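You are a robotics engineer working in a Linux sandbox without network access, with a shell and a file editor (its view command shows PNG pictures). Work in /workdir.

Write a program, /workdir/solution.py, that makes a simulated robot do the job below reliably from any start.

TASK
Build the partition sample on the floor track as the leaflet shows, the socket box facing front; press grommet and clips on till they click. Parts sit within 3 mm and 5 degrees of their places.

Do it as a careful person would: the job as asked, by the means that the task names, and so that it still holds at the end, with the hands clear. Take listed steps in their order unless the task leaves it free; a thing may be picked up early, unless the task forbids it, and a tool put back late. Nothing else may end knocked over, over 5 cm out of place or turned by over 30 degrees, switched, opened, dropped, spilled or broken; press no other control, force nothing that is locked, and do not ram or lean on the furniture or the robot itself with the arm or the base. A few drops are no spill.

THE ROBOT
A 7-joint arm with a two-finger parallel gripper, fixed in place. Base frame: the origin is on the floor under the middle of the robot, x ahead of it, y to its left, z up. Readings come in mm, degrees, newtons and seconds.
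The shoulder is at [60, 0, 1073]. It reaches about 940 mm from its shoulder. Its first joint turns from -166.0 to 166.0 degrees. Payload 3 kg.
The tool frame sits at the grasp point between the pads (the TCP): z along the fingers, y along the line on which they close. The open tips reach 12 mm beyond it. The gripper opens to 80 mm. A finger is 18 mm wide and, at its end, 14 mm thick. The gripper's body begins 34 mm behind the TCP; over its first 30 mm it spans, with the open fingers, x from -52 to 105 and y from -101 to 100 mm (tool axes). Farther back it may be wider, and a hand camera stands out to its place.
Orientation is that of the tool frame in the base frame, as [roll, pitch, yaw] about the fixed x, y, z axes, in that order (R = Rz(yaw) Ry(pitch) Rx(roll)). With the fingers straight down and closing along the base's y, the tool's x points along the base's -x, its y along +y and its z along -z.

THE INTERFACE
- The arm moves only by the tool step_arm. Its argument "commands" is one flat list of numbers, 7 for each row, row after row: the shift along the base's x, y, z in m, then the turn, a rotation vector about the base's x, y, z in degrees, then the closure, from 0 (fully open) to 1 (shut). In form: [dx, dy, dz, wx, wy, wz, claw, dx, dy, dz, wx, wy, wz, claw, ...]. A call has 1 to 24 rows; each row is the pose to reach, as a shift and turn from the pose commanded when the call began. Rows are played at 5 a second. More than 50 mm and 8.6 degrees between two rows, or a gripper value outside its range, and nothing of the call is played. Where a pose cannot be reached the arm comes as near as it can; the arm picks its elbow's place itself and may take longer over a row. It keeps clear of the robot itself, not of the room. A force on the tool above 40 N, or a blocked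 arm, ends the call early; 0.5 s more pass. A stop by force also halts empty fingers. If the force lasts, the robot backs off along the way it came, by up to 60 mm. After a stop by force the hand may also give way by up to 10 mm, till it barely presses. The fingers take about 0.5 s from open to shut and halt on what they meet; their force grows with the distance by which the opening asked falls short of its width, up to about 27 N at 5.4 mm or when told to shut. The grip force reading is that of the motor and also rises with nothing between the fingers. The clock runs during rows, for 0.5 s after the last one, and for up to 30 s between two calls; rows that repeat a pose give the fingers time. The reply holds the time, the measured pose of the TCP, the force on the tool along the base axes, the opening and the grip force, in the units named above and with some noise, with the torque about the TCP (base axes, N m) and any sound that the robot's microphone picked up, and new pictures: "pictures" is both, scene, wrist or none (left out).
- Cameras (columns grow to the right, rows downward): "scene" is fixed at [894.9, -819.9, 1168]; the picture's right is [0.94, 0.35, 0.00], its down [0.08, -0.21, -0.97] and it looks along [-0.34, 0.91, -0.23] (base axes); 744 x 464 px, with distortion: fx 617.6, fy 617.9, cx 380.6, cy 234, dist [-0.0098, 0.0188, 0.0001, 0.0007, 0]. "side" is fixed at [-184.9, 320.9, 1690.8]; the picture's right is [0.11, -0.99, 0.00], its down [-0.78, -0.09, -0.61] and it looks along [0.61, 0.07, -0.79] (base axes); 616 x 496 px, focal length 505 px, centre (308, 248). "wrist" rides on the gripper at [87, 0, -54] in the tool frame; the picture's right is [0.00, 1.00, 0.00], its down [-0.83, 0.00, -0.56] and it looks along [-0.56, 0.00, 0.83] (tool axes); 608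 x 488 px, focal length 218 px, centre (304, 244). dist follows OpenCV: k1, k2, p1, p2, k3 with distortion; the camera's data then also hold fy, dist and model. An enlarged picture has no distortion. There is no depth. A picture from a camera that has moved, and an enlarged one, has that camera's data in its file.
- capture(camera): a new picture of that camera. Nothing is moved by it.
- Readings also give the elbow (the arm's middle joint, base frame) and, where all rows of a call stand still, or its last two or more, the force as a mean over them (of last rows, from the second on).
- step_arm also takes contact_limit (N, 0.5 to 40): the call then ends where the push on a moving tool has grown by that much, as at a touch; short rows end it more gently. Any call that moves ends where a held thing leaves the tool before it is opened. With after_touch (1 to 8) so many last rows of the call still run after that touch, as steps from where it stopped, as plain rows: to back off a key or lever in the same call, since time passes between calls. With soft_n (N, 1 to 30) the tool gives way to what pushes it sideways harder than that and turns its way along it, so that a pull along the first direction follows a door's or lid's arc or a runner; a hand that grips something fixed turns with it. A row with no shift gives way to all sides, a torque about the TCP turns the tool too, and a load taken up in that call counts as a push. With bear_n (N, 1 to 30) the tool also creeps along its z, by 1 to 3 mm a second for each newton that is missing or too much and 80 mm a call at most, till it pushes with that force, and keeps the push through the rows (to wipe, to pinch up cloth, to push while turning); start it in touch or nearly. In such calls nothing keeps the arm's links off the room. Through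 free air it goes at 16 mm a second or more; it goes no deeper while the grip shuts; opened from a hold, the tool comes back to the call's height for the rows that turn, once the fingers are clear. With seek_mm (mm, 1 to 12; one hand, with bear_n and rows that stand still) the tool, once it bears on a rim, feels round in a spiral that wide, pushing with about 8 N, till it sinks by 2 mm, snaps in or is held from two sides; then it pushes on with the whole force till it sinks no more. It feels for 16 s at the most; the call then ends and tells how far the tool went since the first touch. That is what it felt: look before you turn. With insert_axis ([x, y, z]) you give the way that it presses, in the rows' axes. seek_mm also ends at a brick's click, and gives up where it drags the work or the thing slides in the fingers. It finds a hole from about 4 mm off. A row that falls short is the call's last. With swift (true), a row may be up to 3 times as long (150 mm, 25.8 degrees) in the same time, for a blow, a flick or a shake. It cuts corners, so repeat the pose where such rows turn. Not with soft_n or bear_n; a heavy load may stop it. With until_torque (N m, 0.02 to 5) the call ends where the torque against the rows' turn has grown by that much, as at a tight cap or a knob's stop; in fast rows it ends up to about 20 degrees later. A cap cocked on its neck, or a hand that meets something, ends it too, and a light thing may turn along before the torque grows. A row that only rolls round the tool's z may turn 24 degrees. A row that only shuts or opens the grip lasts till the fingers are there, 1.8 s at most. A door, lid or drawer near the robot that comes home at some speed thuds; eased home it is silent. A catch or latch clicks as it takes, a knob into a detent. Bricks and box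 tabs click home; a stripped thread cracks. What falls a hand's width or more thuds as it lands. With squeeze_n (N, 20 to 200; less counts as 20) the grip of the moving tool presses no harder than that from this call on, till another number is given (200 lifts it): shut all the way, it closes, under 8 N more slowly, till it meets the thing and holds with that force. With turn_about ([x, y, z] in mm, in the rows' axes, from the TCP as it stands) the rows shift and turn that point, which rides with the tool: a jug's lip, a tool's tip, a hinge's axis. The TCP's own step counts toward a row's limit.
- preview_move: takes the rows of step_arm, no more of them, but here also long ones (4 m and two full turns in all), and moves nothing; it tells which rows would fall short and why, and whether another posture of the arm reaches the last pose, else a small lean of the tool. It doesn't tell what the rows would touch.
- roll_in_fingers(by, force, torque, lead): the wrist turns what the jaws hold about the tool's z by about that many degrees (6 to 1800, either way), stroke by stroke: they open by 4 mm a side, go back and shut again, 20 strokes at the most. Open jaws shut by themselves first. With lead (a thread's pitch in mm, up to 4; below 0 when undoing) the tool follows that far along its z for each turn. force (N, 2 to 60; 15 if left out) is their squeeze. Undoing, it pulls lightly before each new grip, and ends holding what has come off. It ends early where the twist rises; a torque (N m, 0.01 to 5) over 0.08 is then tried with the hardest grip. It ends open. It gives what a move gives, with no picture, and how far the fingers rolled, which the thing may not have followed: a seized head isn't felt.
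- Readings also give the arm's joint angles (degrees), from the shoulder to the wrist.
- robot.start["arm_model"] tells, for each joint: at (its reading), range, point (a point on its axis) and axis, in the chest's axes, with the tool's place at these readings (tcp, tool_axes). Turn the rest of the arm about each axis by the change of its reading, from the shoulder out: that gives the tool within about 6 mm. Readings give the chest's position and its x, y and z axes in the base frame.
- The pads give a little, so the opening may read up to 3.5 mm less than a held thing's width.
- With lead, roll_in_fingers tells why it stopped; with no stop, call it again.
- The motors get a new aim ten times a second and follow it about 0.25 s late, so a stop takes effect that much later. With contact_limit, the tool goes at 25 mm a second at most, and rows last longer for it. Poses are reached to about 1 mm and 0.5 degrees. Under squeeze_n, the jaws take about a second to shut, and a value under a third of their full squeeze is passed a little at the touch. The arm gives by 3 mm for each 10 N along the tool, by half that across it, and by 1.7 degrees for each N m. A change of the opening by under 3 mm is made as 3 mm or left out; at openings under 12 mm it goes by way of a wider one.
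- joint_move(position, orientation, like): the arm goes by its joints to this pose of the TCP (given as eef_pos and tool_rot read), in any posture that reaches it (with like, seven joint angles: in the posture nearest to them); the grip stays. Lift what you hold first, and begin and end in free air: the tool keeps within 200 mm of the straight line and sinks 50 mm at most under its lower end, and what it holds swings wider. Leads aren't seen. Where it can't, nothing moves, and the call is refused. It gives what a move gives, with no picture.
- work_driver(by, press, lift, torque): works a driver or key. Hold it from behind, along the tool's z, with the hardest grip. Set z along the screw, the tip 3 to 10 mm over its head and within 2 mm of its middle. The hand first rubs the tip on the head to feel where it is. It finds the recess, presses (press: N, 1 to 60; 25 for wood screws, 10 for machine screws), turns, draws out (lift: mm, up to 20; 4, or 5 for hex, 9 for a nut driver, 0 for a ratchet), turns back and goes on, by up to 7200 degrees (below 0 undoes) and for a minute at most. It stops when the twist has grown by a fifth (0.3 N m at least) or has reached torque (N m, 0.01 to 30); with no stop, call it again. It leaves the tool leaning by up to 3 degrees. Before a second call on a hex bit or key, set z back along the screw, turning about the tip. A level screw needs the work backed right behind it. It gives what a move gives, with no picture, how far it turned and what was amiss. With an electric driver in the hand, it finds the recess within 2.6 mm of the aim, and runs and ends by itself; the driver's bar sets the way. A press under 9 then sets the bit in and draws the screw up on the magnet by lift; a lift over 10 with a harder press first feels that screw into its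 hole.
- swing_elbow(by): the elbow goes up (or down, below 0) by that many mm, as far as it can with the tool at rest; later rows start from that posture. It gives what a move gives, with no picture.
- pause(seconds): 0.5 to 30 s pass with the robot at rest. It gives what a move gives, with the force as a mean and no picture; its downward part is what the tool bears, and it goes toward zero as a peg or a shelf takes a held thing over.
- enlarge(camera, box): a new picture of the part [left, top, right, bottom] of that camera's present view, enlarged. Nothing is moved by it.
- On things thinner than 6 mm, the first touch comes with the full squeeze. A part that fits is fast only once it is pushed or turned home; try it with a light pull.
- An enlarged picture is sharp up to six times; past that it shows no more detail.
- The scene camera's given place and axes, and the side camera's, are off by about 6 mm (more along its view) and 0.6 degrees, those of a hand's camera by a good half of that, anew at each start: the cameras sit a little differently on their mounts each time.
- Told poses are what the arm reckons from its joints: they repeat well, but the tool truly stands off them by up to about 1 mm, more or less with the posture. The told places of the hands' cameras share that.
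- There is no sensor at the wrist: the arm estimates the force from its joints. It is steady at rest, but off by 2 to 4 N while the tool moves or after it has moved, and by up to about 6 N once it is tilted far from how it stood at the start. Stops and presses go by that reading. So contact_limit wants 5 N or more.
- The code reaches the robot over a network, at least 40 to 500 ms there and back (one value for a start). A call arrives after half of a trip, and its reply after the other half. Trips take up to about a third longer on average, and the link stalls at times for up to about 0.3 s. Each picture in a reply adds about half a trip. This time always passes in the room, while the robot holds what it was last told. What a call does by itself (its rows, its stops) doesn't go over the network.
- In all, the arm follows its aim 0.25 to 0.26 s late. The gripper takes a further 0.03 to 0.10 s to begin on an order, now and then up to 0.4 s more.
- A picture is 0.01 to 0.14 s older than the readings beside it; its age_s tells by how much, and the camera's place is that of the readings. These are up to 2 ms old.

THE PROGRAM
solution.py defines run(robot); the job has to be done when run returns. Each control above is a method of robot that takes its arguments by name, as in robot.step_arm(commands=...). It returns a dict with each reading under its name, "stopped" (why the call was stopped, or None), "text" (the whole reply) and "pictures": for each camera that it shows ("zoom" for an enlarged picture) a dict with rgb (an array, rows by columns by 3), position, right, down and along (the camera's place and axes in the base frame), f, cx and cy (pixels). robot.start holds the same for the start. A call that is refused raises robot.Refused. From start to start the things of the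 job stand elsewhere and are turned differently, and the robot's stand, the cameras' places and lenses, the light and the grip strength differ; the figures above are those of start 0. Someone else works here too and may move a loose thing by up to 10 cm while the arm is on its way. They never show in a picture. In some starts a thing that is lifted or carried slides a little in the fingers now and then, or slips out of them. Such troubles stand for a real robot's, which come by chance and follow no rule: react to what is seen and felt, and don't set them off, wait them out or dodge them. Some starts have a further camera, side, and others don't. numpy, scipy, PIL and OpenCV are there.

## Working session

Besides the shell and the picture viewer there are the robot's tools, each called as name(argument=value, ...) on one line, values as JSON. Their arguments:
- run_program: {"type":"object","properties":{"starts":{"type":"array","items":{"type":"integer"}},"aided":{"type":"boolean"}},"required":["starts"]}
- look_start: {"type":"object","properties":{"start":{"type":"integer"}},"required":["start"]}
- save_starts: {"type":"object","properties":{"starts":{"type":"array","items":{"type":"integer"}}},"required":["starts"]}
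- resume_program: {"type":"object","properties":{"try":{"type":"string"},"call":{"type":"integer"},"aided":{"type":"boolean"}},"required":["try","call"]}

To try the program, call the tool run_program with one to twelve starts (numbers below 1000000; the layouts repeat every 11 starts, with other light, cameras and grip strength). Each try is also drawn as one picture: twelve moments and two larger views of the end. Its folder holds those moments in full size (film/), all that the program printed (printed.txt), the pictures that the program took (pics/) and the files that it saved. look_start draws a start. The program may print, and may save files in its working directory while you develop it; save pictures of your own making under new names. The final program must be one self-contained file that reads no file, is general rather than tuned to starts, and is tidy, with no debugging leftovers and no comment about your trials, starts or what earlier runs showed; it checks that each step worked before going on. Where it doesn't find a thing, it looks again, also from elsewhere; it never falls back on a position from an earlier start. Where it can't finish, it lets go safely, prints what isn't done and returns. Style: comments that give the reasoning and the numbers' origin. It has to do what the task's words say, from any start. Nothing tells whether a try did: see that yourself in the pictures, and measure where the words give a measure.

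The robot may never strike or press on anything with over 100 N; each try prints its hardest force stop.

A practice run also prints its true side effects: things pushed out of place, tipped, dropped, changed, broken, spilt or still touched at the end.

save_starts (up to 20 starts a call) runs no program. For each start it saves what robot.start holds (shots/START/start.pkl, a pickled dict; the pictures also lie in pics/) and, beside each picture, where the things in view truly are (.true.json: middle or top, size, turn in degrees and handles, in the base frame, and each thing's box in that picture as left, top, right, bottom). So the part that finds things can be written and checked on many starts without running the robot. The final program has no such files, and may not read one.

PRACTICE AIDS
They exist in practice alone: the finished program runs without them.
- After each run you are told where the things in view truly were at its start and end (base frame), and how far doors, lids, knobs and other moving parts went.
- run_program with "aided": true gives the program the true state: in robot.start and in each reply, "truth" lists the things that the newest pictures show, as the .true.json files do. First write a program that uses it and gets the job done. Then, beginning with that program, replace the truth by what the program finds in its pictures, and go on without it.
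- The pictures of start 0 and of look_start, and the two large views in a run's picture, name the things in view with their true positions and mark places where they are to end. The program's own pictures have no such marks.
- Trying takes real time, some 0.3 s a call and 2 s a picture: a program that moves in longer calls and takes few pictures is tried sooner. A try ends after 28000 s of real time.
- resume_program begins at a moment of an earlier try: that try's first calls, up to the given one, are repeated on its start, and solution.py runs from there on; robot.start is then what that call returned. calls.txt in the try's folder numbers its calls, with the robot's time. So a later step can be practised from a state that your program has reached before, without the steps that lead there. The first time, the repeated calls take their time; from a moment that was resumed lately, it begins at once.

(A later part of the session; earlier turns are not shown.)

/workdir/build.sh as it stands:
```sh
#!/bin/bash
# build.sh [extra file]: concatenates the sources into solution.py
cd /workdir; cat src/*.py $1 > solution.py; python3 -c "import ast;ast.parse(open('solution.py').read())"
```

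View /workdir/v/a.png

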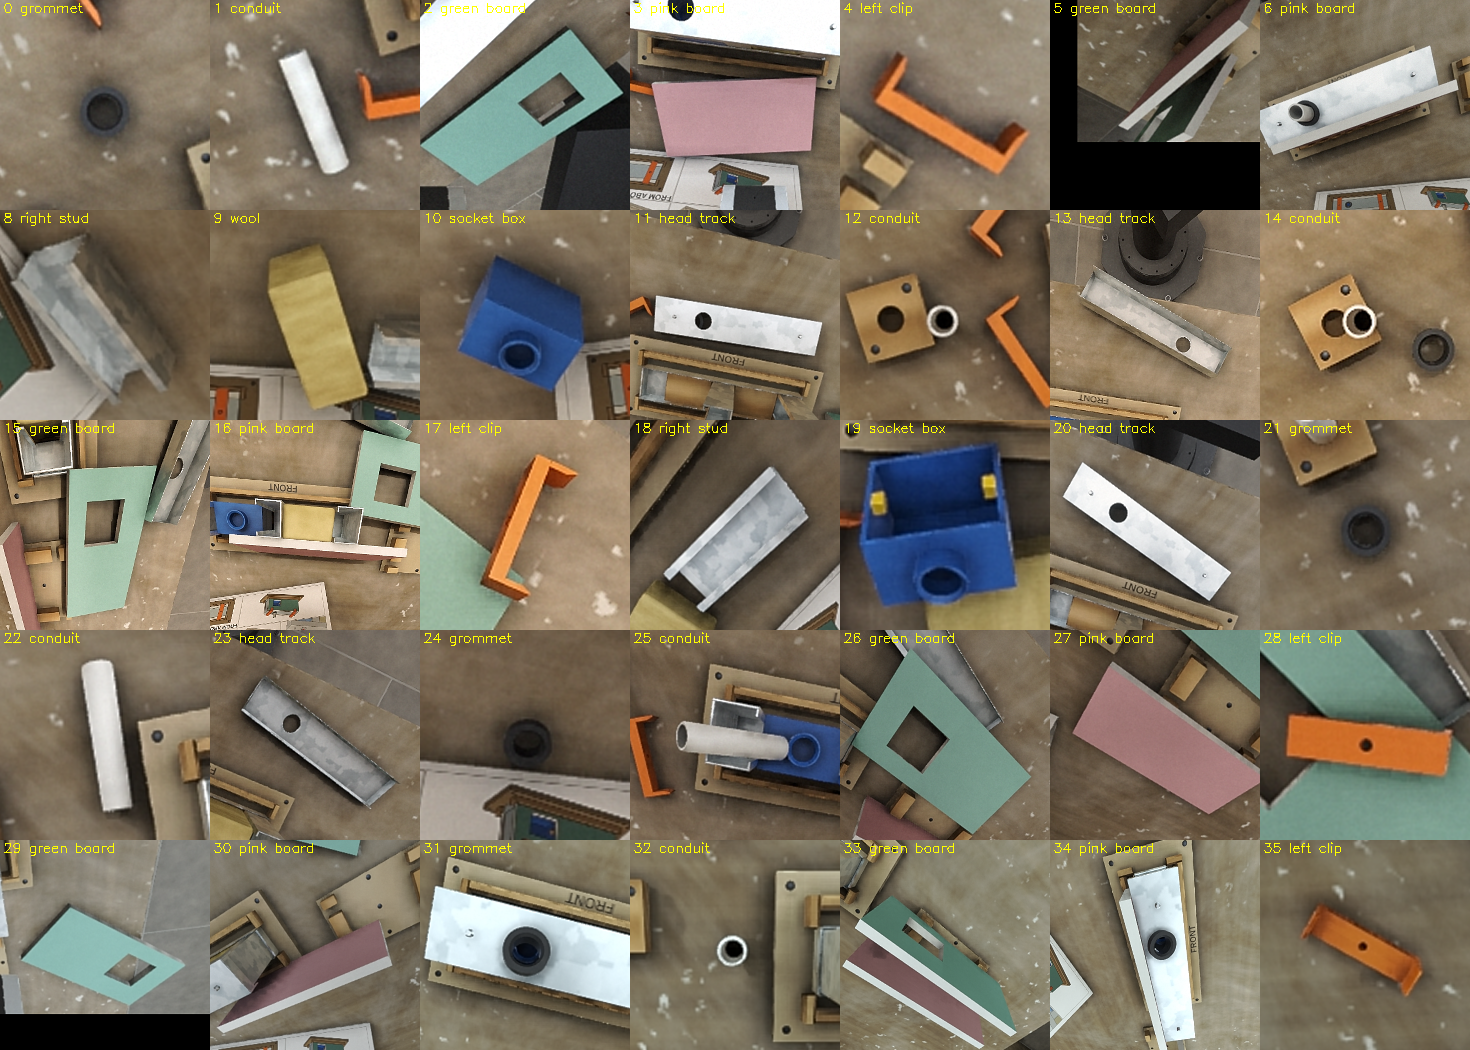

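```bash
cd /workdir; ps aux | grep -c "scen.py"; cat v/d1.txt | tail -30; ./build.sh; wc -l src/*.py solution.py
```

```text
2
226 L6 right clip FAIL [296.  64.] up [-0.  0. -1.] r 683 gap 21 5 takes 19s ['the hand met something on its way to the clip', 'the hand met something on its way to the clip', 'the hand met something on its way to the clip', 'the hand met something on its way to the clip']
228 L8 conduit OK [196. -25.] up [0. 1. 0.] r 562 gap 6 2 takes 10s ['there was no way to take the conduit']
229 L9 socket box OK [195.  81.] up [1. 0. 0.] r 620 gap 4 2 takes 53s []
230 L10 socket box OK [346. 117.] up [0. 1. 0.] r 721 gap 56 2 takes 130s []
234 L3 wool OK [217. 154.] up [-1.  0.  0.] r 752 gap 19 2 takes 123s []
237 L6 left clip OK [ 189. -149.] up [-1.  0.  0.] r 449 gap 45 3 takes 111s []
239 L8 left clip OK [172. 185.] up [-0.  0. -1.] r 772 gap 4 3 takes 84s []
241 L10 wool OK [234.  95.] up [0. 1. 0.] r 684 gap 13 2 takes 86s []
244 L2 right clip FAIL [251.  44.] up [-0.  0. -1.] r 648 gap 8 5 takes 24s ['the hand met something on its way to the clip', 'the hand met something on its way to the clip', 'the hand met something on its way to the clip', 'the hand met something on its way to the clip']
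247 L5 right stud OK [-190.  164.] up [1. 0. 0.] r 774 gap 12 3 takes 184s ['there was no way to take the stud']
248 L6 socket box OK [323. 120.] up [1. 0. 0.] r 744 gap 42 2 takes 51s []
254 L1 right stud OK [-22. 147.] up [1. 0. 0.] r 698 gap 21 2 takes 53s []
258 L5 socket box OK [409.  32.] up [0. 1. 0.] r 747 gap 25 2 takes 41s []
267 L3 socket box OK [246. 177.] up [ 0. -1.  0.] r 780 gap 27 3 takes 166s ['there was no way to take the box']
    84 src/a_head.py
   177 src/b_shape.py
   193 src/c_parts.py
   217 src/d_view.py
   217 src/e_find.py
   188 src/f_arm.py
   151 src/g_moves.py
   181 src/g_survey.py
   233 src/h_grasp.py
   326 src/i_handle.py
   155 src/j_job.py
    20 src/z_dev.py
  2142 solution.py
  4284 total
```

```bash
cd /workdir; cat src/a_head.py src/b_shape.py src/c_parts.py
```

```text
"""Builds the partition sample as its leaflet shows."""
import collections
import contextlib
import functools
import itertools

import cv2
import numpy as np
from scipy import ndimage
from scipy.spatial import ConvexHull
from scipy.spatial.transform import Rotation

# ---------------------------------------------------------------------------
# Poses: 4 x 4 matrices, millimetres and degrees.
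# ---------------------------------------------------------------------------


def shift(x=0.0, y=0.0, z=0.0):
    T = np.eye(4)
    T[:3, 3] = x, y, z
    return T


def turn(axis, angle):
    T = np.eye(4)
    T[:3, :3] = Rotation.from_euler(axis, angle, degrees=True).as_matrix()
    return T


def twist(six):
    """The pose of a shift and a rotation vector (radians)."""
    T = shift(*six[:3])
    T[:3, :3] = Rotation.from_rotvec(six[3:6]).as_matrix()
    return T


def untwist(T):
    return np.r_[T[:3, 3], Rotation.from_matrix(T[:3, :3]).as_rotvec()]


def inv(T):
    out = np.eye(4)
    out[:3, :3] = T[:3, :3].T
    out[:3, 3] = -T[:3, :3].T @ T[:3, 3]
    return out


def moved(pose, axes, move):
    """A pose after a move given in other axes. It is squared up, as rounding errors would multiply."""
    return twist(untwist(pose @ axes @ move @ inv(axes)))


def apply(T, points):
    return np.asarray(points, float) @ T[:3, :3].T + T[:3, 3]


def apart(A, B):
    """Distance and angle between two poses."""
    six = untwist(inv(A) @ B)
    return np.linalg.norm(six[:3]), np.degrees(np.linalg.norm(six[3:]))


def between(A, B, share):
    """The pose that share of the straight way from A to B."""
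    T = A @ twist(np.r_[0, 0, 0, untwist(inv(A) @ B)[3:] * share])
    T[:3, 3] = A[:3, 3] + (B[:3, 3] - A[:3, 3]) * share
    return T


def straight(start, end, step):
    """Poses that lead straight to end, step mm and as many degrees (6 at the most) apart; none if it is there."""
    way, angle = apart(start, end)
    n = int(np.ceil(max(way / step, angle / min(6, step)) - 1e-3))
    return [between(start, end, (i + 1) / n) for i in range(n)]


def heading(vector):
    return np.degrees(np.arctan2(vector[1], vector[0]))


def unit(v):
    return v / (np.linalg.norm(v, axis=-1, keepdims=True) + 1e-12)


# ---------------------------------------------------------------------------
# Shapes: convex solids (for hiding and for collisions) and the edges that a
# camera can see on them.
# ---------------------------------------------------------------------------


def block(xs, ys, zs):
    return np.array(list(itertools.product(xs, ys, zs)), float)


def drum(radius, zs, x=0.0, y=0.0):
    a = np.radians(np.arange(0, 360, 22.5))
    return np.array([(x + radius * c, y + radius * s, z)
                     for z in zs for c, s in zip(np.cos(a), np.sin(a))])


def both(value):
    return -value, value


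def path(points, closed=False):
    """The straight edges that join these points in turn."""
    points = list(points)
    return list(zip(points, points[1:] + points[:1] if closed else points[1:]))


def frame(xs, ys, z):
    """The four edges of a level rectangle."""
    return path([(xs[0], ys[0], z), (xs[1], ys[0], z), (xs[1], ys[1], z), (xs[0], ys[1], z)], True)


def posts(corners, zs):
    return [((x, y, zs[0]), (x, y, zs[1])) for x, y in corners]


def cage(xs, ys, zs):
    """The twelve edges of a block."""
    return frame(xs, ys, zs[0]) + frame(xs, ys, zs[1]) + posts(itertools.product(xs, ys), zs)


class Shape:
    """solids: corner lists; lines: pairs of ends; rings: (x, y, z, radius), level;
    tubes: (x, y, radius, low, high), upright, of which only the outline shows."""

    def __init__(self, solids, lines=(), rings=(), tubes=(), spacing=3.0, trim=1.5):
        self.solids, self.tubes, self.spacing = solids, tubes, spacing
        self.faces = [np.unique(ConvexHull(s).equations.round(6), axis=0) for s in solids]
        self.corners = np.vstack(solids)
        self.low, self.high = self.corners.min(0), self.corners.max(0)
        self.middle = (self.low + self.high) / 2
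        self.radius = np.linalg.norm(self.corners - self.middle, axis=1).max()
        marks = [np.zeros((0, 7))]
        for a, b in np.array(lines, float):
            length = np.linalg.norm(b - a)
            n = max(1, int((length - 2 * trim) / spacing))
            at = trim + (np.arange(n) + 0.5) / n * (length - 2 * trim)
            marks.append(np.c_[a + np.outer(at, unit(b - a)), np.tile(unit(b - a), (n, 1)), np.full(n, len(marks))])
        for x, y, z, r in rings:
            a = np.linspace(0, 2 * np.pi, max(12, int(4 * np.pi * r / spacing)), endpoint=False)
            marks.append(np.c_[x + r * np.cos(a), y + r * np.sin(a), z + 0 * a,
                               -np.sin(a), np.cos(a), 0 * a, np.full(len(a), len(marks))])
        self.marks = np.vstack(marks)

    def hull(self):
        return Shape([self.corners])

    def core(self):
        return Shape([self.middle + 0.8 * (self.corners - self.middle)])

    def skeleton(self):
        """Points along the solids' edges: two convex bodies can only meet at one of these."""
        points = []
        for solid in self.solids:
            hull = ConvexHull(solid)
            for face, corners in enumerate(hull.simplices):
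                for k, other in enumerate(hull.neighbors[face]):
                    if other > face and hull.equations[face, :3] @ hull.equations[other, :3] < 0.999:
                        a, b = solid[np.delete(corners, k)]
                        length = np.linalg.norm(b - a)
                        points.append(np.linspace(a, b, 2 + int(length / max(4, length / 24))))
        return np.unique(np.vstack(points).round(2), axis=0)

    def edges(self, eye):
        """Points on the edges and their directions, for an eye at this place in the shape's frame."""
        marks = [self.marks]
        for x, y, r, low, high in self.tubes:
            far = np.hypot(eye[0] - x, eye[1] - y)
            z = np.arange(low + 1, high - 0.9, self.spacing / 2)
            for a in both(np.arccos(r / far)) if far > 1.5 * r else ():
                a += np.arctan2(eye[1] - y, eye[0] - x)
                marks.append(np.c_[np.tile([x + r * np.cos(a), y + r * np.sin(a)], (len(z), 1)), z,
                                   np.tile([0, 0, 1, 0], (len(z), 1))])
        marks = np.vstack(marks)
        return marks[:, :3], marks[:, 3:6], marks[:, 6]

    def cut(self, eye, points, grow):
        """Where each ray from the eye (0) through a point (1) first meets the shape; inf if never."""
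        rays = points - eye
        first = np.full(len(points), np.inf)
        for faces in self.faces:
            start = faces[:, :3] @ eye + faces[:, 3] - grow
            slope = rays @ faces[:, :3].T
            at = -start / np.where(np.abs(slope) < 1e-9, 1e-9, slope)
            enter = np.where(slope < -1e-9, at, 0).max(1)
            leave = np.where(slope >= -1e-9, at, np.inf).min(1)
            first = np.where(enter < leave, np.minimum(first, enter), first)
        return first

    def gap(self, points):
        """How far each point lies outside the shape (a little low near corners)."""
        return np.min([(points @ f[:, :3].T + f[:, 3]).max(1) for f in self.faces], axis=0)


class Thing:
    """A shape at a pose in the base frame, or in the tool's frame while it is held."""

    def __init__(self, shape, pose, held=False):
        self.shape, self.pose, self.held = shape, pose, held

    def pose_in(self, view):
        return view.tool @ self.pose if self.held else self.pose

    @property
    def middle(self):
        return apply(self.pose, self.shape.middle)


def clearance(things, others, enough=30.0):
    """The smallest gap between two sets of things, enough at the most; it is negative
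    where they overlap, and not worked out any further below -4."""
    least = enough
    for a, b in itertools.product(things, others):
        if least < -4:
            break
        if np.linalg.norm(a.middle - b.middle) > a.shape.radius + b.shape.radius + least:
            continue
        for one, two in ((a, b), (b, a)):
            points = apply(inv(two.pose) @ one.pose, one.shape.skeleton)
            points = points[((points > two.shape.low - least) & (points < two.shape.high + least)).all(1)]
            if len(points):
                least = min(least, two.shape.gap(points).min())
    return least


def lowest(things):
    return min(apply(t.pose, t.shape.corners)[:, 2].min() for t in things)


# The hand in the tool's frame: the data sheet's figures, rounded outward.
PALM = Shape([
    np.vstack([block(both(21), both(102), [-34]), block(both(32), both(102), [-108])]),
    block((-53, -25), both(18), (-84, -42)),
    block((-46, 46), (-90, 46), (-260, -108)),
    block((-20, 45), (40, 105), (-125, -75))])
CAMERA = Shape([block((74, 113), both(22), (-88, -48)),
                np.vstack([block([28], both(8), (-103, -87)), block([80], both(8), (-84, -68))])])


@functools.lru_cache(maxsize=None)
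def fingers(width):
    solids = []
    for side in both(1):
        def ys(inner, outer):
            return side * (width / 2 + inner), side * (width / 2 + outer)
        solids += [block(both(9), ys(0, 14), (-6, 12)),
                   np.vstack([block(both(9), ys(5, 14), [-6]), block(both(10.5), ys(11, 25), [-23])]),
                   block(both(10.5), ys(10, 25), (-34, -23))]
    return Shape(solids)


def hand_at(tool, width):
    return [Thing(shape, tool) for shape in (fingers(round(width)), PALM, CAMERA)]


# ---------------------------------------------------------------------------
# The kit. Sizes were measured on enlarged pictures of the parts. Each shape has
# its origin in the middle of its foot and stands as it does in the finished
# sample: x along the track to the right, y to the back, z up.
# ---------------------------------------------------------------------------

PLATE = 18.0             # thickness of the floor track's plate; the sample's origin is on top of it


def make_base():
    solids = [block(both(165), both(70), (-PLATE, 0)), block(both(131), both(25), (0, 2))]
    lines = frame(both(165), both(70), 0)
    for s in both(1):
        solids += [
            block(both(131), (s * 24.8, s * 26.4), (0, 28)),                       # the track's flange
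            np.vstack([block(both(132), (s * 40.2, s * 50.2), (0, 16)),            # the board's rail
                       block(both(132), (s * 42.8, s * 47.8), [20])]),
            np.vstack([block((s * 18.1, s * 92.9), both(24.8), (2, 17)),           # the block of a bay
                       block((s * 20, s * 91), both(24.8), [20])]),
            block((s * 129.1, s * 132), both(24.8), (2, 21))]                      # the track's end
        solids += [block((s * 132, s * 141), (t * 26.5, t * 50.2), (0, 22)) for t in both(1)]
        lines += [((-130, s * y, 20), (130, s * y, 20)) for y in (42.8, 47.8)]
        lines += [((s * x, -23, z), (s * x, 23, z)) for x, z in ((18.1, 17), (20, 20), (91, 20), (92.9, 17))]
    screws = [(x, y, 0.8, 3.9) for x in both(154) for y in both(59)]
    return Shape(solids, lines, screws, spacing=4)


def make_leaflet():
    """An A3 sheet that leans back."""
    sheet = np.array([(-210, -96.5, 0), (210, -96.5, 0), (210, 48, 265), (-210, 48, 265)])
    return Shape([np.vstack([sheet, sheet + (0, 2, 0)])], path(sheet, True), spacing=6)


def make_stud():
    """A channel that opens toward +x."""
    x, y, lip, t, top = 17.5, 24, 17, 1.5, 130
    solids = [block((-x, t - x), both(y), (0, top))]
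    for s in both(1):
        solids += [block(both(x), (s * y, s * (y - t)), (0, top)), block((x - t, x), (s * y, s * lip), (0, top))]
    outer = [(x, lip), (x, y), (-x, y), (-x, -y), (x, -y), (x, -lip)]
    inner = [(x - t, lip), (x - t, y - t), (t - x, y - t), (t - x, t - y), (x - t, t - y), (x - t, -lip)]
    lines = posts(outer + [inner[0], inner[-1]], (0, top))
    for outline, z in itertools.product((outer, inner), (0, top)):
        lines += path((a, b, z) for a, b in outline)
    return Shape(solids, lines, spacing=2.5, trim=1)


def make_box():
    """Open toward -y, with the conduit's collar on top."""
    body = both(37), both(23.5), (0, 72)
    return Shape([block(*body), drum(14.1, (72, 85))], cage(*body), [(0, 0, 85, 14.1)], [(0, 0, 14.1, 72, 85)])


def make_wool():
    """Its edges are rounded, so they show a little inside its size."""
    body = both(36), both(22.5), (0, 105.5)
    return Shape([block(*body)], cage(*body), trim=6)


def make_head():
    """A channel that opens downward, with capped ends, the grommet's hole and two pins for the clips."""
    x, y, top = 131, 26.5, 27
    solids = [block(both(x), both(y), (top - 2, top))] + [drum(2.5, (top, 34), at) for at in both(100)]
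    for s in both(1):
        solids += [block(both(x), (s * y, s * (y - 1.6)), (0, top)), block((s * x, s * (x - 1.6)), both(y), (12, top))]
    lines = frame(both(x), both(y), top) + posts(itertools.product(both(x), both(y)), (0, top))
    lines += [((-x, s, 0), (x, s, 0)) for s in both(y)]
    return Shape(solids, lines, [(55.5, 0, top, 13.1)] + [(at, 0, top, 2.5) for at in both(100)])


def make_grommet():
    return Shape([drum(17.5, (7, 16)), drum(13, (0, 7))], (), [(0, 0, 16, 17.5), (0, 0, 16, 13), (0, 0, 7, 17.5)],
                 [(0, 0, 17.5, 7, 16)], spacing=2)


def make_conduit():
    rings = [(0, 0, z, r) for z in (0, 90) for r in (10, 7.9)]
    return Shape([drum(10, (0, 90))], (), rings, [(0, 0, 10, 0, 90)])


def make_board(window):
    body = both(131), both(6.25), (0, 134)
    lines = cage(*body)
    for y in body[1] if window else ():
        lines += path([(21, y, 29), (90, y, 29), (90, y, 91), (21, y, 91)], True)
    return Shape([block(*body)], lines, spacing=4)


def make_clip():
    """A bridge across the partition; its legs taper at their ends."""
    x, y, inner, back, top = 11, 44.6, 40.4, 20, 31
    solids = [block(both(x), both(y), (back, top))]
    outline = [(-y, 0), (-y, top), (y, top), (y, 0), (y - 1, 0), (inner, 8), (inner, back),
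               (-inner, back), (-inner, 8), (1 - y, 0)]
    lines = [((-x, a, b), (x, a, b)) for a, b in outline[:4]]
    for s in both(1):
        solids.append(np.vstack([block(both(x), (s * y, s * inner), (8, back)),
                                 block(both(x), (s * y, s * (y - 1)), [0])]))
        lines += [edge for edge in path(((s * x, a, b) for a, b in outline), True)
                  if np.linalg.norm(np.subtract(*edge)) > 3]
    return Shape(solids, lines, [(0, 0, top, 3.1)], spacing=2, trim=1)


# Two parallel faces that the pads can take: they close along the y of axes; xs and zs bound the
# faces. A round one may be turned about the part's z. cost says how much worse it is than the best.
Pinch = collections.namedtuple('Pinch', 'axes width xs zs cost round', defaults=(0.0, False))
ALONG_X, ALONG_Y, ALONG_Z = turn('z', 90), np.eye(4), turn('x', 90)


class Kind:
    """A sort of part. twins: the turns about its middle that leave it the same. rests: the turns
    with which it lies still on the bench. heft: how much a grip off its middle matters.
    colour: the logarithms of red and blue over green, and of green, less those of the bench."""

    def __init__(self, name, shape, colour, pinches=(), twins=(), rests=(), heft=1.0):
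        self.name, self.shape, self.colour, self.pinches, self.heft = name, shape, colour, pinches, heft
        middle = shift(*shape.middle)
        self.twins = [np.eye(4)] + [middle @ twin @ inv(middle) for twin in twins]
        self.rests = [np.eye(4)] + list(rests)
        # The same, but telling twins apart: they differ for a hand that holds the part.
        turns = [rest @ twin for rest in self.rests for twin in self.twins]
        self.lies = list({tuple(turned[2, :3].round(2) + 0.0): turned for turned in turns[::-1]}.values())

    def resting(self, turned):
        """The pose of a part so turned that touches z = 0 from above, its middle over the origin."""
        pose = turned @ shift(*-self.shape.middle)
        return shift(z=-apply(pose, self.shape.corners)[:, 2].min()) @ pose


HALF_X, HALF_Y, HALF_Z = (turn(axis, 180) for axis in 'xyz')
SPINS = [turn('z', angle) for angle in range(30, 360, 30)]
BASE = Kind('floor track', make_base(), None, twins=[HALF_Z])
LEAFLET = Kind('leaflet', make_leaflet(), (-0.07, 0.12, 0.45))
PROP = Shape([np.vstack([LEAFLET.shape.corners, block(both(210), [96.5], [0])])])           # the room behind it
HOLDER = Kind("conduit's holder", Shape([block(both(28), both(28), (0, 26))], cage(both(28), both(28), (0, 26))), None)
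RACK = Shape([block(both(90), both(23), (-8, 0)), block(both(81), both(19), (0, 26))])     # round the foot of a board
STUD = Kind('stud', make_stud(), (-0.05, 0.06, 0.0),
            [Pinch(ALONG_Y, 48, both(17.5), (0, 130))]
            + [Pinch(ALONG_X, 35, lip, (0, 130), 1.0) for lip in ((17, 24), (-24, -17))],
            [HALF_X], [turn('y', 90), turn('y', -90), turn('x', 90)])
WOOL = Kind('wool', make_wool(), (0.01, -0.23, 0.1),
            [Pinch(ALONG_Y, 46, both(34), (2, 105)), Pinch(ALONG_X, 73, both(21), (2, 105), 2.0)],
            [HALF_X, HALF_Y, HALF_Z], [turn('x', 90), turn('y', 90)], 0.5)
BOX = Kind('box', make_box(), (-0.52, 0.62, -0.3),
           [Pinch(ALONG_Y, 47, both(37), (68.5, 72)), Pinch(ALONG_X, 74, both(23.5), (0, 72), 2.5),
            Pinch(ALONG_Y, 28.2, both(4), (72, 85), 2.5, True)],
           [], [turn('x', 90), turn('x', -90), turn('y', 90), turn('y', -90)])
HEAD = Kind('head track', make_head(), (-0.09, 0.14, 0.4),
            [Pinch(ALONG_Y, 53, both(131), (0, 27))]
            + [Pinch(shift(z=13.5) @ ALONG_Z, 27, both(90), flange, 2.0) for flange in ((23, 26.5), (-26.5, -23))],
            [], [turn('x', 90), turn('x', -90), HALF_X], 2.0)
GROMMET = Kind('grommet', make_grommet(), (-0.09, 0.14, -0.55),
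               [Pinch(ALONG_Y, 35, both(5), (7, 16), 0.0, True)], SPINS, [HALF_X, turn('x', 90)])
CONDUIT = Kind('conduit', make_conduit(), (-0.05, 0.09, 0.25), [Pinch(ALONG_Y, 20, both(5), (0, 90), 0.0, True)],
               SPINS + [HALF_X] + [HALF_X @ spin for spin in SPINS], [turn('x', 90)], 0.5)
GREEN = Kind('green board', make_board(True), (-0.33, 0.05, -0.15),
             [Pinch(ALONG_Y, 12.5, both(131), (92, 134))], heft=2.0)
PINK = Kind('pink board', make_board(False), (0.17, 0.16, -0.15),
            [Pinch(ALONG_Y, 12.5, both(131), (92, 134))], heft=2.0)
BOARDS = GREEN, PINK
CLIP = Kind('clip', make_clip(), (0.38, -0.54, 0.1),
            [Pinch(ALONG_X, 22, both(44.6), (20, 31)), Pinch(shift(z=25.5) @ ALONG_Z, 11, both(11), both(40))]
            + [Pinch(shift(y=y), 4.2, both(11), (3, 20), 1.0) for y in both(42.5)],
            [HALF_Z], [turn('y', 90), HALF_Y], 0.2)

# The leaflet's steps, in its order. entry: how far above its place a part first meets the sample.
# guides: the parts that it has to fit between or onto, and along: in which of x and y they bind it.
# loose: how far above its place the fingers let go of it, as there is no room for them lower down.
Place = collections.namedtuple('Place', 'name kind pose entry guides along loose clicks',
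                               defaults=((), (1, 1), 0.0, False))
STUDS = 'left stud', 'middle stud', 'right stud'
PLACES = [
    Place('left stud', STUD, shift(-111, 0, 2), 26),
    Place('middle stud', STUD, shift(0, 0, 2), 26),
    Place('right stud', STUD, shift(111, 0, 2) @ HALF_Z, 26),
    Place('wool', WOOL, shift(-55.5, 0, 20), 112, STUDS[:2], (1, 0)),
    Place('socket box', BOX, shift(55.5, 0, 20), 112, STUDS[1:], (1, 0)),
    Place('head track', HEAD, shift(0, 0, 107), 25, STUDS[::2]),
    Place('grommet', GROMMET, shift(55.5, 0, 127), 7, ['head track'], loose=2, clicks=True),
    Place('conduit', CONDUIT, shift(55.5, 0, 92), 51, ['grommet']),
    Place('green board', GREEN, shift(0, -33.3, 0), 134, loose=14),
    Place('pink board', PINK, shift(0, 33.3, 0), 134, loose=14),
    Place('left clip', CLIP, shift(-100, 0, 114), 20, ['head track'], loose=5, clicks=True),
    Place('right clip', CLIP, shift(100, 0, 114), 20, ['head track'], loose=5, clicks=True)]
PLACE = {place.name: place for place in PLACES}


class Part(Thing):
    def __init__(self, kind, pose):
        super().__init__(kind.shape, pose)
        self.kind = kind
```

```bash
cd /workdir; cat src/d_view.py src/e_find.py
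```

```text
# ---------------------------------------------------------------------------
# Seeing: a shape's edges are laid over the pictures and moved till they match.
# ---------------------------------------------------------------------------


def camera_of(picture):
    pose = shift(*picture['position'])
    axes = np.array([picture[k] for k in ('right', 'down', 'along')]).T
    pose[:3, :3] = Rotation.from_matrix(axes).as_matrix()
    return pose


class Mount:
    """How the hand camera truly sits against its told pose: a shift and a rotation vector."""

    def __init__(self):
        self.six = np.zeros(6)
        self.spread = np.r_[[4.0] * 3, [np.radians(0.4)] * 3]     # from the data sheet
        self.tint = np.zeros(3)         # the bench's colour in its pictures


class View:
    """One picture by the hand camera, with the tool's pose and the opening at that time."""

    def __init__(self, picture, mount, tool, width):
        self.rgb = np.ascontiguousarray(picture['rgb'])
        self.f, self.centre = picture['f'], np.array([picture['cx'], picture['cy']])
        self.told = camera_of(picture)
        self.mount, self.tool, self.width = mount, tool, width
        self.nudge = np.zeros(3)        # how far the arm truly stood off its reckoning
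        self.hand = hand_at(tool, width)[:2]

    def image(self):
        """The logarithm makes an edge in shadow count like one in the light."""
        return np.log(self.rgb.astype(np.float32) + 25)

    def grain(self):
        """The picture's noise, as the typical slope left after smoothing."""
        slope = np.diff(cv2.GaussianBlur(self.image, (0, 0), 1.2), axis=1)
        return float(np.median(np.linalg.norm(slope, axis=2)))

    @property
    def camera(self):
        return shift(*self.nudge) @ self.told @ twist(self.mount.six)

    def project(self, points):
        """Pixel places (0, 0 is the middle of the first pixel) and depths."""
        local = apply(inv(self.camera), points)
        depth = local[..., 2]
        return self.centre - 0.5 + self.f * local[..., :2] / np.maximum(depth, 1e-3)[..., None], depth

    def inside(self, pixels, margin=2):
        rows, columns = self.rgb.shape[:2]
        return ((pixels >= margin) & (pixels <= (columns - 1 - margin, rows - 1 - margin))).all(-1)

    def shows(self, points, things):
        """Which of these points are in the picture and hidden neither by things nor by the hand."""
        pixels, depth = self.project(points)
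        seen = (depth > 20) & self.inside(pixels, 4)
        seen[seen] = ~self.hidden(points[seen], things, -0.3)
        seen[seen] = ~self.hidden(points[seen], self.hand, 1.5)
        return seen

    def hidden(self, points, things, grow):
        """Which points have one of these things between them and the camera."""
        eye = self.camera[:3, 3]
        out = np.zeros(len(points), bool)
        rays = unit(points - eye)
        for thing in things if len(points) else ():
            pose = thing.pose_in(self)
            to = apply(pose, thing.shape.middle) - eye
            near = (np.linalg.norm(np.cross(rays, to), axis=1) < thing.shape.radius + abs(grow)) & ~out
            if near.any():
                back = inv(pose)
                out[near] = thing.shape.cut(apply(back, eye), apply(back, points[near]), grow) < 1
        return out


def read(image, pixels):
    """The picture's values at these places (rows by columns by 2), interpolated."""
    pixels = pixels.astype(np.float32)
    return cv2.remap(image, pixels[..., 0], pixels[..., 1], cv2.INTER_LINEAR, borderMode=cv2.BORDER_REPLICATE)


class Trace:
    """The picture's edges that lie within reach (mm) of a thing's own edges, looked for across them."""

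    def __init__(self, thing, view, others, reach):
        self.thing, self.view = thing, view
        pose = thing.pose_in(view)
        local, along, line = thing.shape.edges(apply(inv(pose), view.camera[:3, 3]))
        points = apply(pose, local)
        pixels, depth = view.project(points)
        tangent = view.project(apply(pose, local + along))[0] - pixels
        scale = view.f / np.maximum(depth, 1)
        # An edge that points at the camera has no direction in the picture.
        keep = np.linalg.norm(tangent, axis=1) > 0.2 * scale
        keep[keep] = view.shows(points[keep], [])
        keep[keep] = ~view.hidden(points[keep], [thing], -0.12)
        self.offered = int(keep.sum())
        keep[keep] = ~view.hidden(points[keep], [o for o in others if o is not thing], -0.3)
        self.local, self.line, self.pixels, self.scale = local[keep], line[keep], pixels[keep], scale[keep]
        self.count = int(keep.sum())
        if not self.count:
            return
        tangent = unit(tangent[keep])
        self.normal = tangent[:, ::-1] * (-1, 1)
        half = int(np.clip(reach * np.median(self.scale), 2, 80)) + 3
        across = np.arange(-half, half + 1.0)
        profile = np.mean([read(view.image, (self.pixels + step * tangent)[:, None]
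                                + across[:, None] * self.normal[:, None]) for step in range(-3, 4)], axis=0)
        # The logarithm tells an edge's strength, but would put its place too far on the dark side.
        strength, slope = (np.linalg.norm(ndimage.gaussian_filter1d(values, 0.9, axis=1, order=1), axis=2)
                           for values in (profile, np.exp(profile)))
        left, mid, right = slope[:, :-2], slope[:, 1:-1], slope[:, 2:]
        floor = max(0.008, 2.2 * view.grain)
        strength = strength[:, 1:-1] * ((mid > left) & (mid >= right) & (strength[:, 1:-1] > floor))
        place = across[1:-1] + 0.5 * (left - right) / np.minimum(left - 2 * mid + right, -1e-9)
        best = np.argsort(-strength, axis=1)[:, :4 + half // 8]
        strength = np.take_along_axis(strength, best, 1)
        self.offsets = np.take_along_axis(place, best, 1)
        self.trust = strength ** 2 / (strength ** 2 + (2 * floor) ** 2)

    def match(self, slack):
        """For each point: the miss (mm) to the likeliest edge, its weight, and the point in the camera's frame."""
        view = self.view
        seen = apply(inv(view.camera) @ self.thing.pose_in(view), self.local)
        pixels = view.centre - 0.5 + view.f * seen[:, :2] / seen[:, 2:]
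        misses = (self.offsets - ((pixels - self.pixels) * self.normal).sum(1)[:, None]) / self.scale[:, None]
        slack = np.maximum(slack, 0.8 / self.scale)[:, None]
        weights = self.trust * np.exp(-0.5 * np.minimum((misses / slack) ** 2, 60))
        best = weights.argmax(1)[:, None]
        return np.take_along_axis(misses, best, 1)[:, 0], np.take_along_axis(weights, best, 1)[:, 0], seen

    def slopes(self, seen):
        """How a shift of each point, in the camera's frame, moves it across its edge."""
        return np.c_[self.normal, -(self.normal * seen[:, :2]).sum(1) / seen[:, 2]]


Agreement = collections.namedtuple('Agreement', 'share count offered')


def agreement(thing, views, others=(), slack=0.5):
    """The share of a thing's visible edges that the pictures bear out, how many points
    were judged, and how many would have been without the others in the way."""
    traces = [Trace(thing, view, others, 2 * slack) for view in views]
    count = sum(t.count for t in traces)
    share = float(sum(t.match(slack)[1].sum() for t in traces if t.count)) / max(count, 1)
    return Agreement(share, count, sum(t.offered for t in traces))


def search(thing, axes, moves, views, others=(), reach=15.0, slack=0.8):
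    """Tries many moves of a thing at once (poses in axes) and makes the best, or among equals the shortest."""
    score = -0.002 * np.linalg.norm(moves[:, :3, 3], axis=1)
    for view in views:
        trace = Trace(thing, view, others, reach)
        some = np.arange(0, trace.count, 1 + trace.count // 150)
        if not trace.count:
            continue
        poses = inv(view.camera) @ thing.pose_in(view) @ axes @ moves @ inv(axes)
        seen = trace.local[some] @ poses[:, :3, :3].transpose(0, 2, 1) + poses[:, None, :3, 3]
        pixels = view.centre - 0.5 + view.f * seen[..., :2] / np.maximum(seen[..., 2:], 1)
        across = ((pixels - trace.pixels[some]) * trace.normal[some]).sum(-1)
        misses = (trace.offsets[some] - across[..., None]) / trace.scale[some, None] / slack
        score += (trace.trust[some] / (1 + misses ** 2)).max(-1).mean(-1)
    thing.pose = moved(thing.pose, axes, moves[np.argmax(score)])


def fit(jobs, views, others=(), slacks=(2.0, 1.0, 0.5, 0.25), mount=None, wobble=0.0):
    """Moves things till their edges lie on those in the pictures.

    jobs: (thing, frame, spread): the thing may shift along and turn about the axes of frame
    (given in the thing's own), by about spread (three mm, three degrees).
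    With mount, the camera's seat is fitted too; wobble (mm) lets each view stand off its told place."""
    spread = [np.r_[s[:3], np.radians(s[3:])] for _, _, s in jobs]
    spread = np.concatenate(spread + [mount.spread if mount else np.zeros(6), np.full(3 * len(views), wobble)])
    stiffness = 1 / np.maximum(spread, 1e-7) ** 2
    state = np.zeros(len(spread))
    seat = 6 * len(jobs)
    if mount:
        state[seat:seat + 6] = mount.six
    if wobble:
        state[seat + 6:] = np.concatenate([v.nudge for v in views])
    for slack in slacks:
        traces = [(j, k, Trace(job[0], v, others, 2.5 * slack))
                  for j, job in enumerate(jobs) for k, v in enumerate(views)]
        for _ in range(4):
            if wobble:       # a view that stands far off was matched wrongly and must not drag the others
                stiffness[seat + 6:] = 1 / (wobble ** 2 + np.repeat([v.nudge @ v.nudge / 3 for v in views], 3))
            normal, pull = np.diag(stiffness), -stiffness * state
            for j, k, trace in traces:
                if not trace.count:
                    continue
                thing, axes, _ = jobs[j]
                miss, weight, seen = trace.match(slack)
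                slope = trace.slopes(seen)
                camera = trace.view.camera
                own = slope @ (inv(camera) @ thing.pose_in(trace.view) @ axes)[:3, :3]
                rows = np.c_[own, np.cross(apply(inv(axes), trace.local), own),
                             -slope, -np.cross(seen, slope), -(slope @ camera[:3, :3].T) * (not thing.held)]
                index = np.r_[6 * j + np.arange(6), seat + np.arange(6), seat + 6 + 3 * k + np.arange(3)]
                # Neighbouring points share their errors: about 15 mm of edge make one measurement.
                weight = weight * thing.shape.spacing / 15 / np.maximum(0.5 * slack, 0.4 / trace.scale) ** 2
                normal[np.ix_(index, index)] += rows.T @ (rows * weight[:, None])
                pull[index] += rows.T @ (weight * miss)
            step = np.linalg.solve(normal, pull)
            state += step
            for j, (thing, axes, _) in enumerate(jobs):
                thing.pose = moved(thing.pose, axes, twist(step[6 * j:6 * j + 6]))
            if mount:
                mount.six = state[seat:seat + 6].copy()
            for k, view in enumerate(views if wobble else ()):
                view.nudge = state[seat + 6 + 3 * k:][:3].copy()


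# ---------------------------------------------------------------------------
# Finding a part without knowing where it is. The pictures are laid flat at the
# height of its top edges, where they agree only on what really is that high.
# ---------------------------------------------------------------------------

DIRECTIONS = 12


def streak(angle):
    """A filter for edges that run this way: a slope across them, a mean along them."""
    y, x = np.mgrid[-4:5, -4:5]
    along, across = x * np.cos(angle) + y * np.sin(angle), y * np.cos(angle) - x * np.sin(angle)
    kernel = across * np.exp(-0.5 * (across / 0.8) ** 2 - 0.5 * (along / 2) ** 2)
    return (kernel / (kernel * across).sum()).astype(np.float32)


STREAKS = [streak(np.pi * k / DIRECTIONS) for k in range(DIRECTIONS)]


def edge_maps(views, things, grid, cell):
    """For each direction, how clearly (0 to 255) the views show an edge at each point of a level grid."""
    total = np.zeros((DIRECTIONS,) + grid.shape[:2], np.float32)
    count = np.full(grid.shape[:2], 0.4, np.float32)        # so that what only one view shows counts less
    for view in views:
        coarse = grid[::4, ::4]
        seen = view.shows(coarse.reshape(-1, 3), things).reshape(coarse.shape[:2])
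        seen = seen.repeat(4, 0).repeat(4, 1)[:len(grid), :grid.shape[1]]
        if seen.sum() < 100:
            continue
        part = ndimage.find_objects(seen.astype(int))[0]
        pixels, depth = view.project(grid[part])
        blur = 0.4 * cell * view.f / np.median(depth[seen[part]])
        flat = read(cv2.GaussianBlur(view.image, (0, 0), max(blur, 0.3)), pixels)
        slopes = [cv2.filter2D(flat, -1, kernel) for kernel in STREAKS]
        slopes = np.sqrt([np.einsum('ijk,ijk->ij', s, s) for s in slopes])
        slopes = np.maximum(0, slopes - np.roll(slopes, DIRECTIONS // 2, 0) - 0.008)
        for k, slope in enumerate(slopes):
            total[k][part] += cv2.dilate(slope / (slope + 0.04), np.ones((3, 3))) * seen[part]
        count[part] += seen[part]
    return (255 * total / count).astype(np.uint8)


def stencil(shape, rest):
    """The level edges of a shape at rest that show from above: points, and their directions (radians)."""
    eye = apply(inv(rest), (0, 0, 3000))
    local, along, _ = shape.edges(eye)
    points, along = apply(rest, local), along @ rest[:3, :3].T
    keep = (shape.cut(eye, local, -0.12) >= 1) & (np.abs(along[:, 2]) < 0.2)
    points, along = points[keep], along[keep]
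    points[:, 2] = 3 * np.round((points[:, 2] - points[:, 2].max()) / 3) + points[:, 2].max()
    heights, counts = np.unique(points[:, 2], return_counts=True)
    keep = np.flatnonzero(np.isin(points[:, 2], heights[counts > 0.3 * counts.max()]))
    keep = keep[np.linspace(0, len(keep) - 1, min(len(keep), 56)).astype(int)]
    return points[keep], np.arctan2(along[keep, 1], along[keep, 0])


def scan(shape, rest, views, things, floor, half, most):
    """The poses at which a shape best matches the views. It rests on the level pose floor,
    within half (x, y) of its origin, turned any way."""
    points, angles = stencil(shape, rest)
    radius = np.linalg.norm(points[:, :2], axis=1).max()
    cell = np.clip(radius / 55, 1.6, 4)
    rim = int(radius / cell) + 2
    nx, ny = (int(h / cell) for h in half)
    xs, ys = np.meshgrid(np.arange(-nx - rim, nx + rim + 1) * cell, np.arange(-ny - rim, ny + rim + 1) * cell)
    maps = {z: edge_maps(views, things, apply(floor, np.dstack([xs, ys, z + 0 * xs])), cell) for z in set(points[:, 2])}
    best = np.zeros((2 * ny + 1, 2 * nx + 1), np.uint16)
    best_yaw = np.zeros(best.shape)
    for yaw in np.linspace(0, 360, max(48, int(np.pi * radius / cell)), endpoint=False):
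        cells = np.round(apply(turn('z', yaw), points)[:, :2] / cell).astype(int) + rim
        ways = np.round((angles + np.radians(yaw)) * DIRECTIONS / np.pi).astype(int) % DIRECTIONS
        score = np.zeros_like(best)
        for (x, y), way, z in zip(cells, ways, points[:, 2]):
            score += maps[z][way, y:y + 2 * ny + 1, x:x + 2 * nx + 1]
        best_yaw[score > best] = yaw
        np.maximum(best, score, out=best)
    peaks = np.argwhere((best == ndimage.maximum_filter(best, 7)) & (best > 10 * len(points)))
    peaks = peaks[np.argsort(-best[tuple(peaks.T)].astype(int))[:most]]
    return [floor @ shift((x - nx) * cell, (y - ny) * cell) @ turn('z', best_yaw[y, x]) @ rest for y, x in peaks]


def colours(points, views, things):
    """The colours, in the terms of Kind, that the views show at these points."""
    found = [np.zeros((0, 3))]
    for view in views:
        seen = points[view.shows(points, things)]
        if len(seen):
            found.append(read(view.image, view.project(seen)[0][None])[0] - view.mount.tint)
    return np.vstack(found) @ np.array([[1, 0, 0], [-1, -1, 1], [0, 1, 0]])


def likeness(part, views, others):
    """The share of a part's outline that is filled with its own colour."""
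    if part.kind.colour is None:
        return 1.0
    inner = np.vstack([share * solid + (1 - share) * solid.mean(0) for solid in part.shape.solids for share in (0.4, 0.8)])
    seen = colours(apply(part.pose, inner), views, [o for o in others if o is not part])
    # Shade changes the brightness much, and a strong colour more than a pale one.
    hue = 0.07 + 0.22 * np.hypot(*part.kind.colour[:2])
    return float(np.exp(-0.5 * (((seen - part.kind.colour) / (hue, hue, 0.45)) ** 2).sum(1)).sum() / (len(seen) + 1))


def worth(part, views, others, slack=0.7):
    """How well the views bear a part out. Where it is nearly hidden, chance can match what is left."""
    share, count, offered = agreement(part, views, others, slack)
    return share * min(1, count / (0.3 * offered + 15)) * min(1, 0.4 + 2 * likeness(part, views, others))


# Chance matches score under the first figure, a part that is there mostly over the second.
DOUBTFUL, SURE = 0.42, 0.6


def level_axes(thing):
    """The room's axes at a thing's middle, in its own frame."""
    return inv(thing.pose) @ shift(*thing.middle)


def seat(part, views, others, reach=4.0):
    """Fits a part that stands on something level, within reach (mm) of where it is thought to be."""
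    steps = np.linspace(-reach, reach, 9)
    moves = np.array([shift(x, y) @ turn('z', np.degrees(arc / part.shape.radius))
                      for x, y, arc in block(steps, steps, steps)])
    search(part, level_axes(part), moves, views, others, 2 * reach, reach / 5)
    fit([(part, level_axes(part), (2, 2, 0.3, 0.02, 0.02, 2))], views, others, (1.2, 0.8, 0.4))


def locate(part, views, others):
    """Fits a part that may sit on something, askew or too high; False if the views don't bear it out."""
    others = [other for other in others if other is not part]
    tips = np.degrees(np.linspace(-14, 14, 15) / max(part.shape.radius, 40))     # its ends by 14 mm either way
    moves = np.array([shift(z=lift) @ turn('xy', (a, b)) for lift, a, b in block(range(0, 25, 2), tips, tips)])
    options = [Thing(part.shape, shift(z=lift) @ part.pose) for lift in (0, 0, 0, 5, 10, 20)]
    search(options[0], np.eye(4), moves, views, others, 30, 1.5)
    for k, option in enumerate(options):
        fit([(option, level_axes(option), (3, 3, 3, 3, 3, 3))], views, others, (6, 4)[:2 * (k > 1)] + (2, 1, 0.5, 0.25))
    shares = [agreement(option, views, others, 0.7).share - 0.002 * apart(part.pose, option.pose)[0] for option in options]
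    part.pose = options[np.argmax(shares)].pose
    return max(shares) > DOUBTFUL + 0.05


def turn_right_way(part, views, others):
    """Most parts look nearly the same turned end for end. Picks the way that fits, and says
    by how much it is better: 2 and more is clear."""
    axes = level_axes(part)
    ways = [part.pose, moved(part.pose, axes, HALF_Z)]
    if any(apart(ways[0] @ twin, ways[1])[1] < 5 for twin in part.kind.twins):
        return np.inf
    if part.kind is BOX and part.pose[2, 2] > 0.9:
        # Only the brass lugs in its open face tell; they are yellow where its back is blue.
        lugs = [colours(apply(way, block(both(30.5), [-23.5], (37, 40, 43))), views, others + [part]) for way in ways]
        votes = [np.clip((0.3 - seen[:, 1]) / 0.2, -1, 1).sum() for seen in lugs]
        lead = (votes[0] - votes[1]) / 4
    else:
        scores = [agreement(Thing(part.shape, way), views, [o for o in others if o is not part], 0.7) for way in ways]
        lead = (scores[0].share - scores[1].share) * np.sqrt(scores[0].count)
    part.pose = ways[int(lead < 0)]
    return abs(lead)


def has_room(part, things):
    """False for a part that would cut through a known thing, or share its edges with one of its kind."""
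    alike = [Thing(t.shape.core, t.pose) for t in things if t.shape is part.shape]
    return clearance([part], things, -4) >= -4 and clearance([Thing(part.shape.hull, part.pose)], alike, 0) >= 0


def hunt(kind, rests, views, things, floor, half, wanted=1):
    """Parts of a kind that the views seem to show clear of the known things, the surest first."""
    hopes = []
    for rest in rests:
        parts = (Part(kind, pose) for pose in scan(kind.shape, rest, views, things, floor, half, 300))
        parts = (part for part in parts if likeness(part, views, things) > 0.08 and has_room(part, things))
        hopes += [(worth(part, views, things, 1.5), part) for part in itertools.islice(parts, 20 + 10 * wanted)]
    hopes = [part for _, part in sorted(hopes, key=lambda hope: -hope[0])[:2 + 3 * wanted]]
    for part in hopes:
        seat(part, views, things, max(5, part.shape.radius / 16))
        turn_right_way(part, views, things)
        seat(part, views, things)
    found = []
    for score, part in sorted([(worth(part, views, things), part) for part in hopes], key=lambda hope: -hope[0]):
        if has_room(part, things + found):
            trace('hunt', kind.name, '%.2f' % score, part.middle, 'like %.2f' % likeness(part, views, things))  # DEV
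            if score > DOUBTFUL:
                found.append(part)
    return found


NUDGES = np.array([shift(*way) for way in block(np.arange(-12, 13, 1.5), np.arange(-12, 13, 1.5), range(-12, 13, 4))])


def calibrate(base, views, others, mount, height=None):
    """Fits the camera's seat, and the floor track with it; height is the plate's, if it has been felt.
    The track has many parallel edges, so each view is first matched by itself; then they are drawn together."""
    views = [view for view in views if agreement(base, [view], others).count > 200]
    base.pose = shift(z=(height or base.pose[2, 3]) - base.pose[2, 3]) @ base.pose
    job = base, np.eye(4), (8, 8, 0.02 if height else 8, 0.005, 0.005, 3)
    for _ in range(2):
        for view in views:
            alone = Thing(base.shape, base.pose)
            search(alone, np.eye(4), NUDGES, [view], others, 16, 1.2)
            view.nudge = view.nudge + base.pose[:3, 3] - alone.pose[:3, 3]
        fit([job], views, others, (1.5, 1), mount, 4)
        fit([job], views, others, (1, 0.7), mount, 1)
        for view in views:
            view.nudge = np.zeros(3)
        fit([job], views, others, (3, 2, 1, 0.5, 0.25), mount, 0.4)


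def turn_to_front(base, views, others):
    """The plate is the same at both sides but for the word FRONT, which makes its patch uneven."""
    word = block(np.arange(-26, 26, 1.3), (-64, -61.5, -59), [0.2])
    ways = [base.pose, base.pose @ HALF_Z]
    patches = [[colours(apply(way, word), [view], others + [base])[:, 2] for view in views] for way in ways]
    uneven = [np.median([patch.std() for patch in side if len(patch) > 80] or [0.08]) for side in patches]
    trace('front', uneven)  # DEV
    base.pose = ways[int(np.argmax(uneven))]
```

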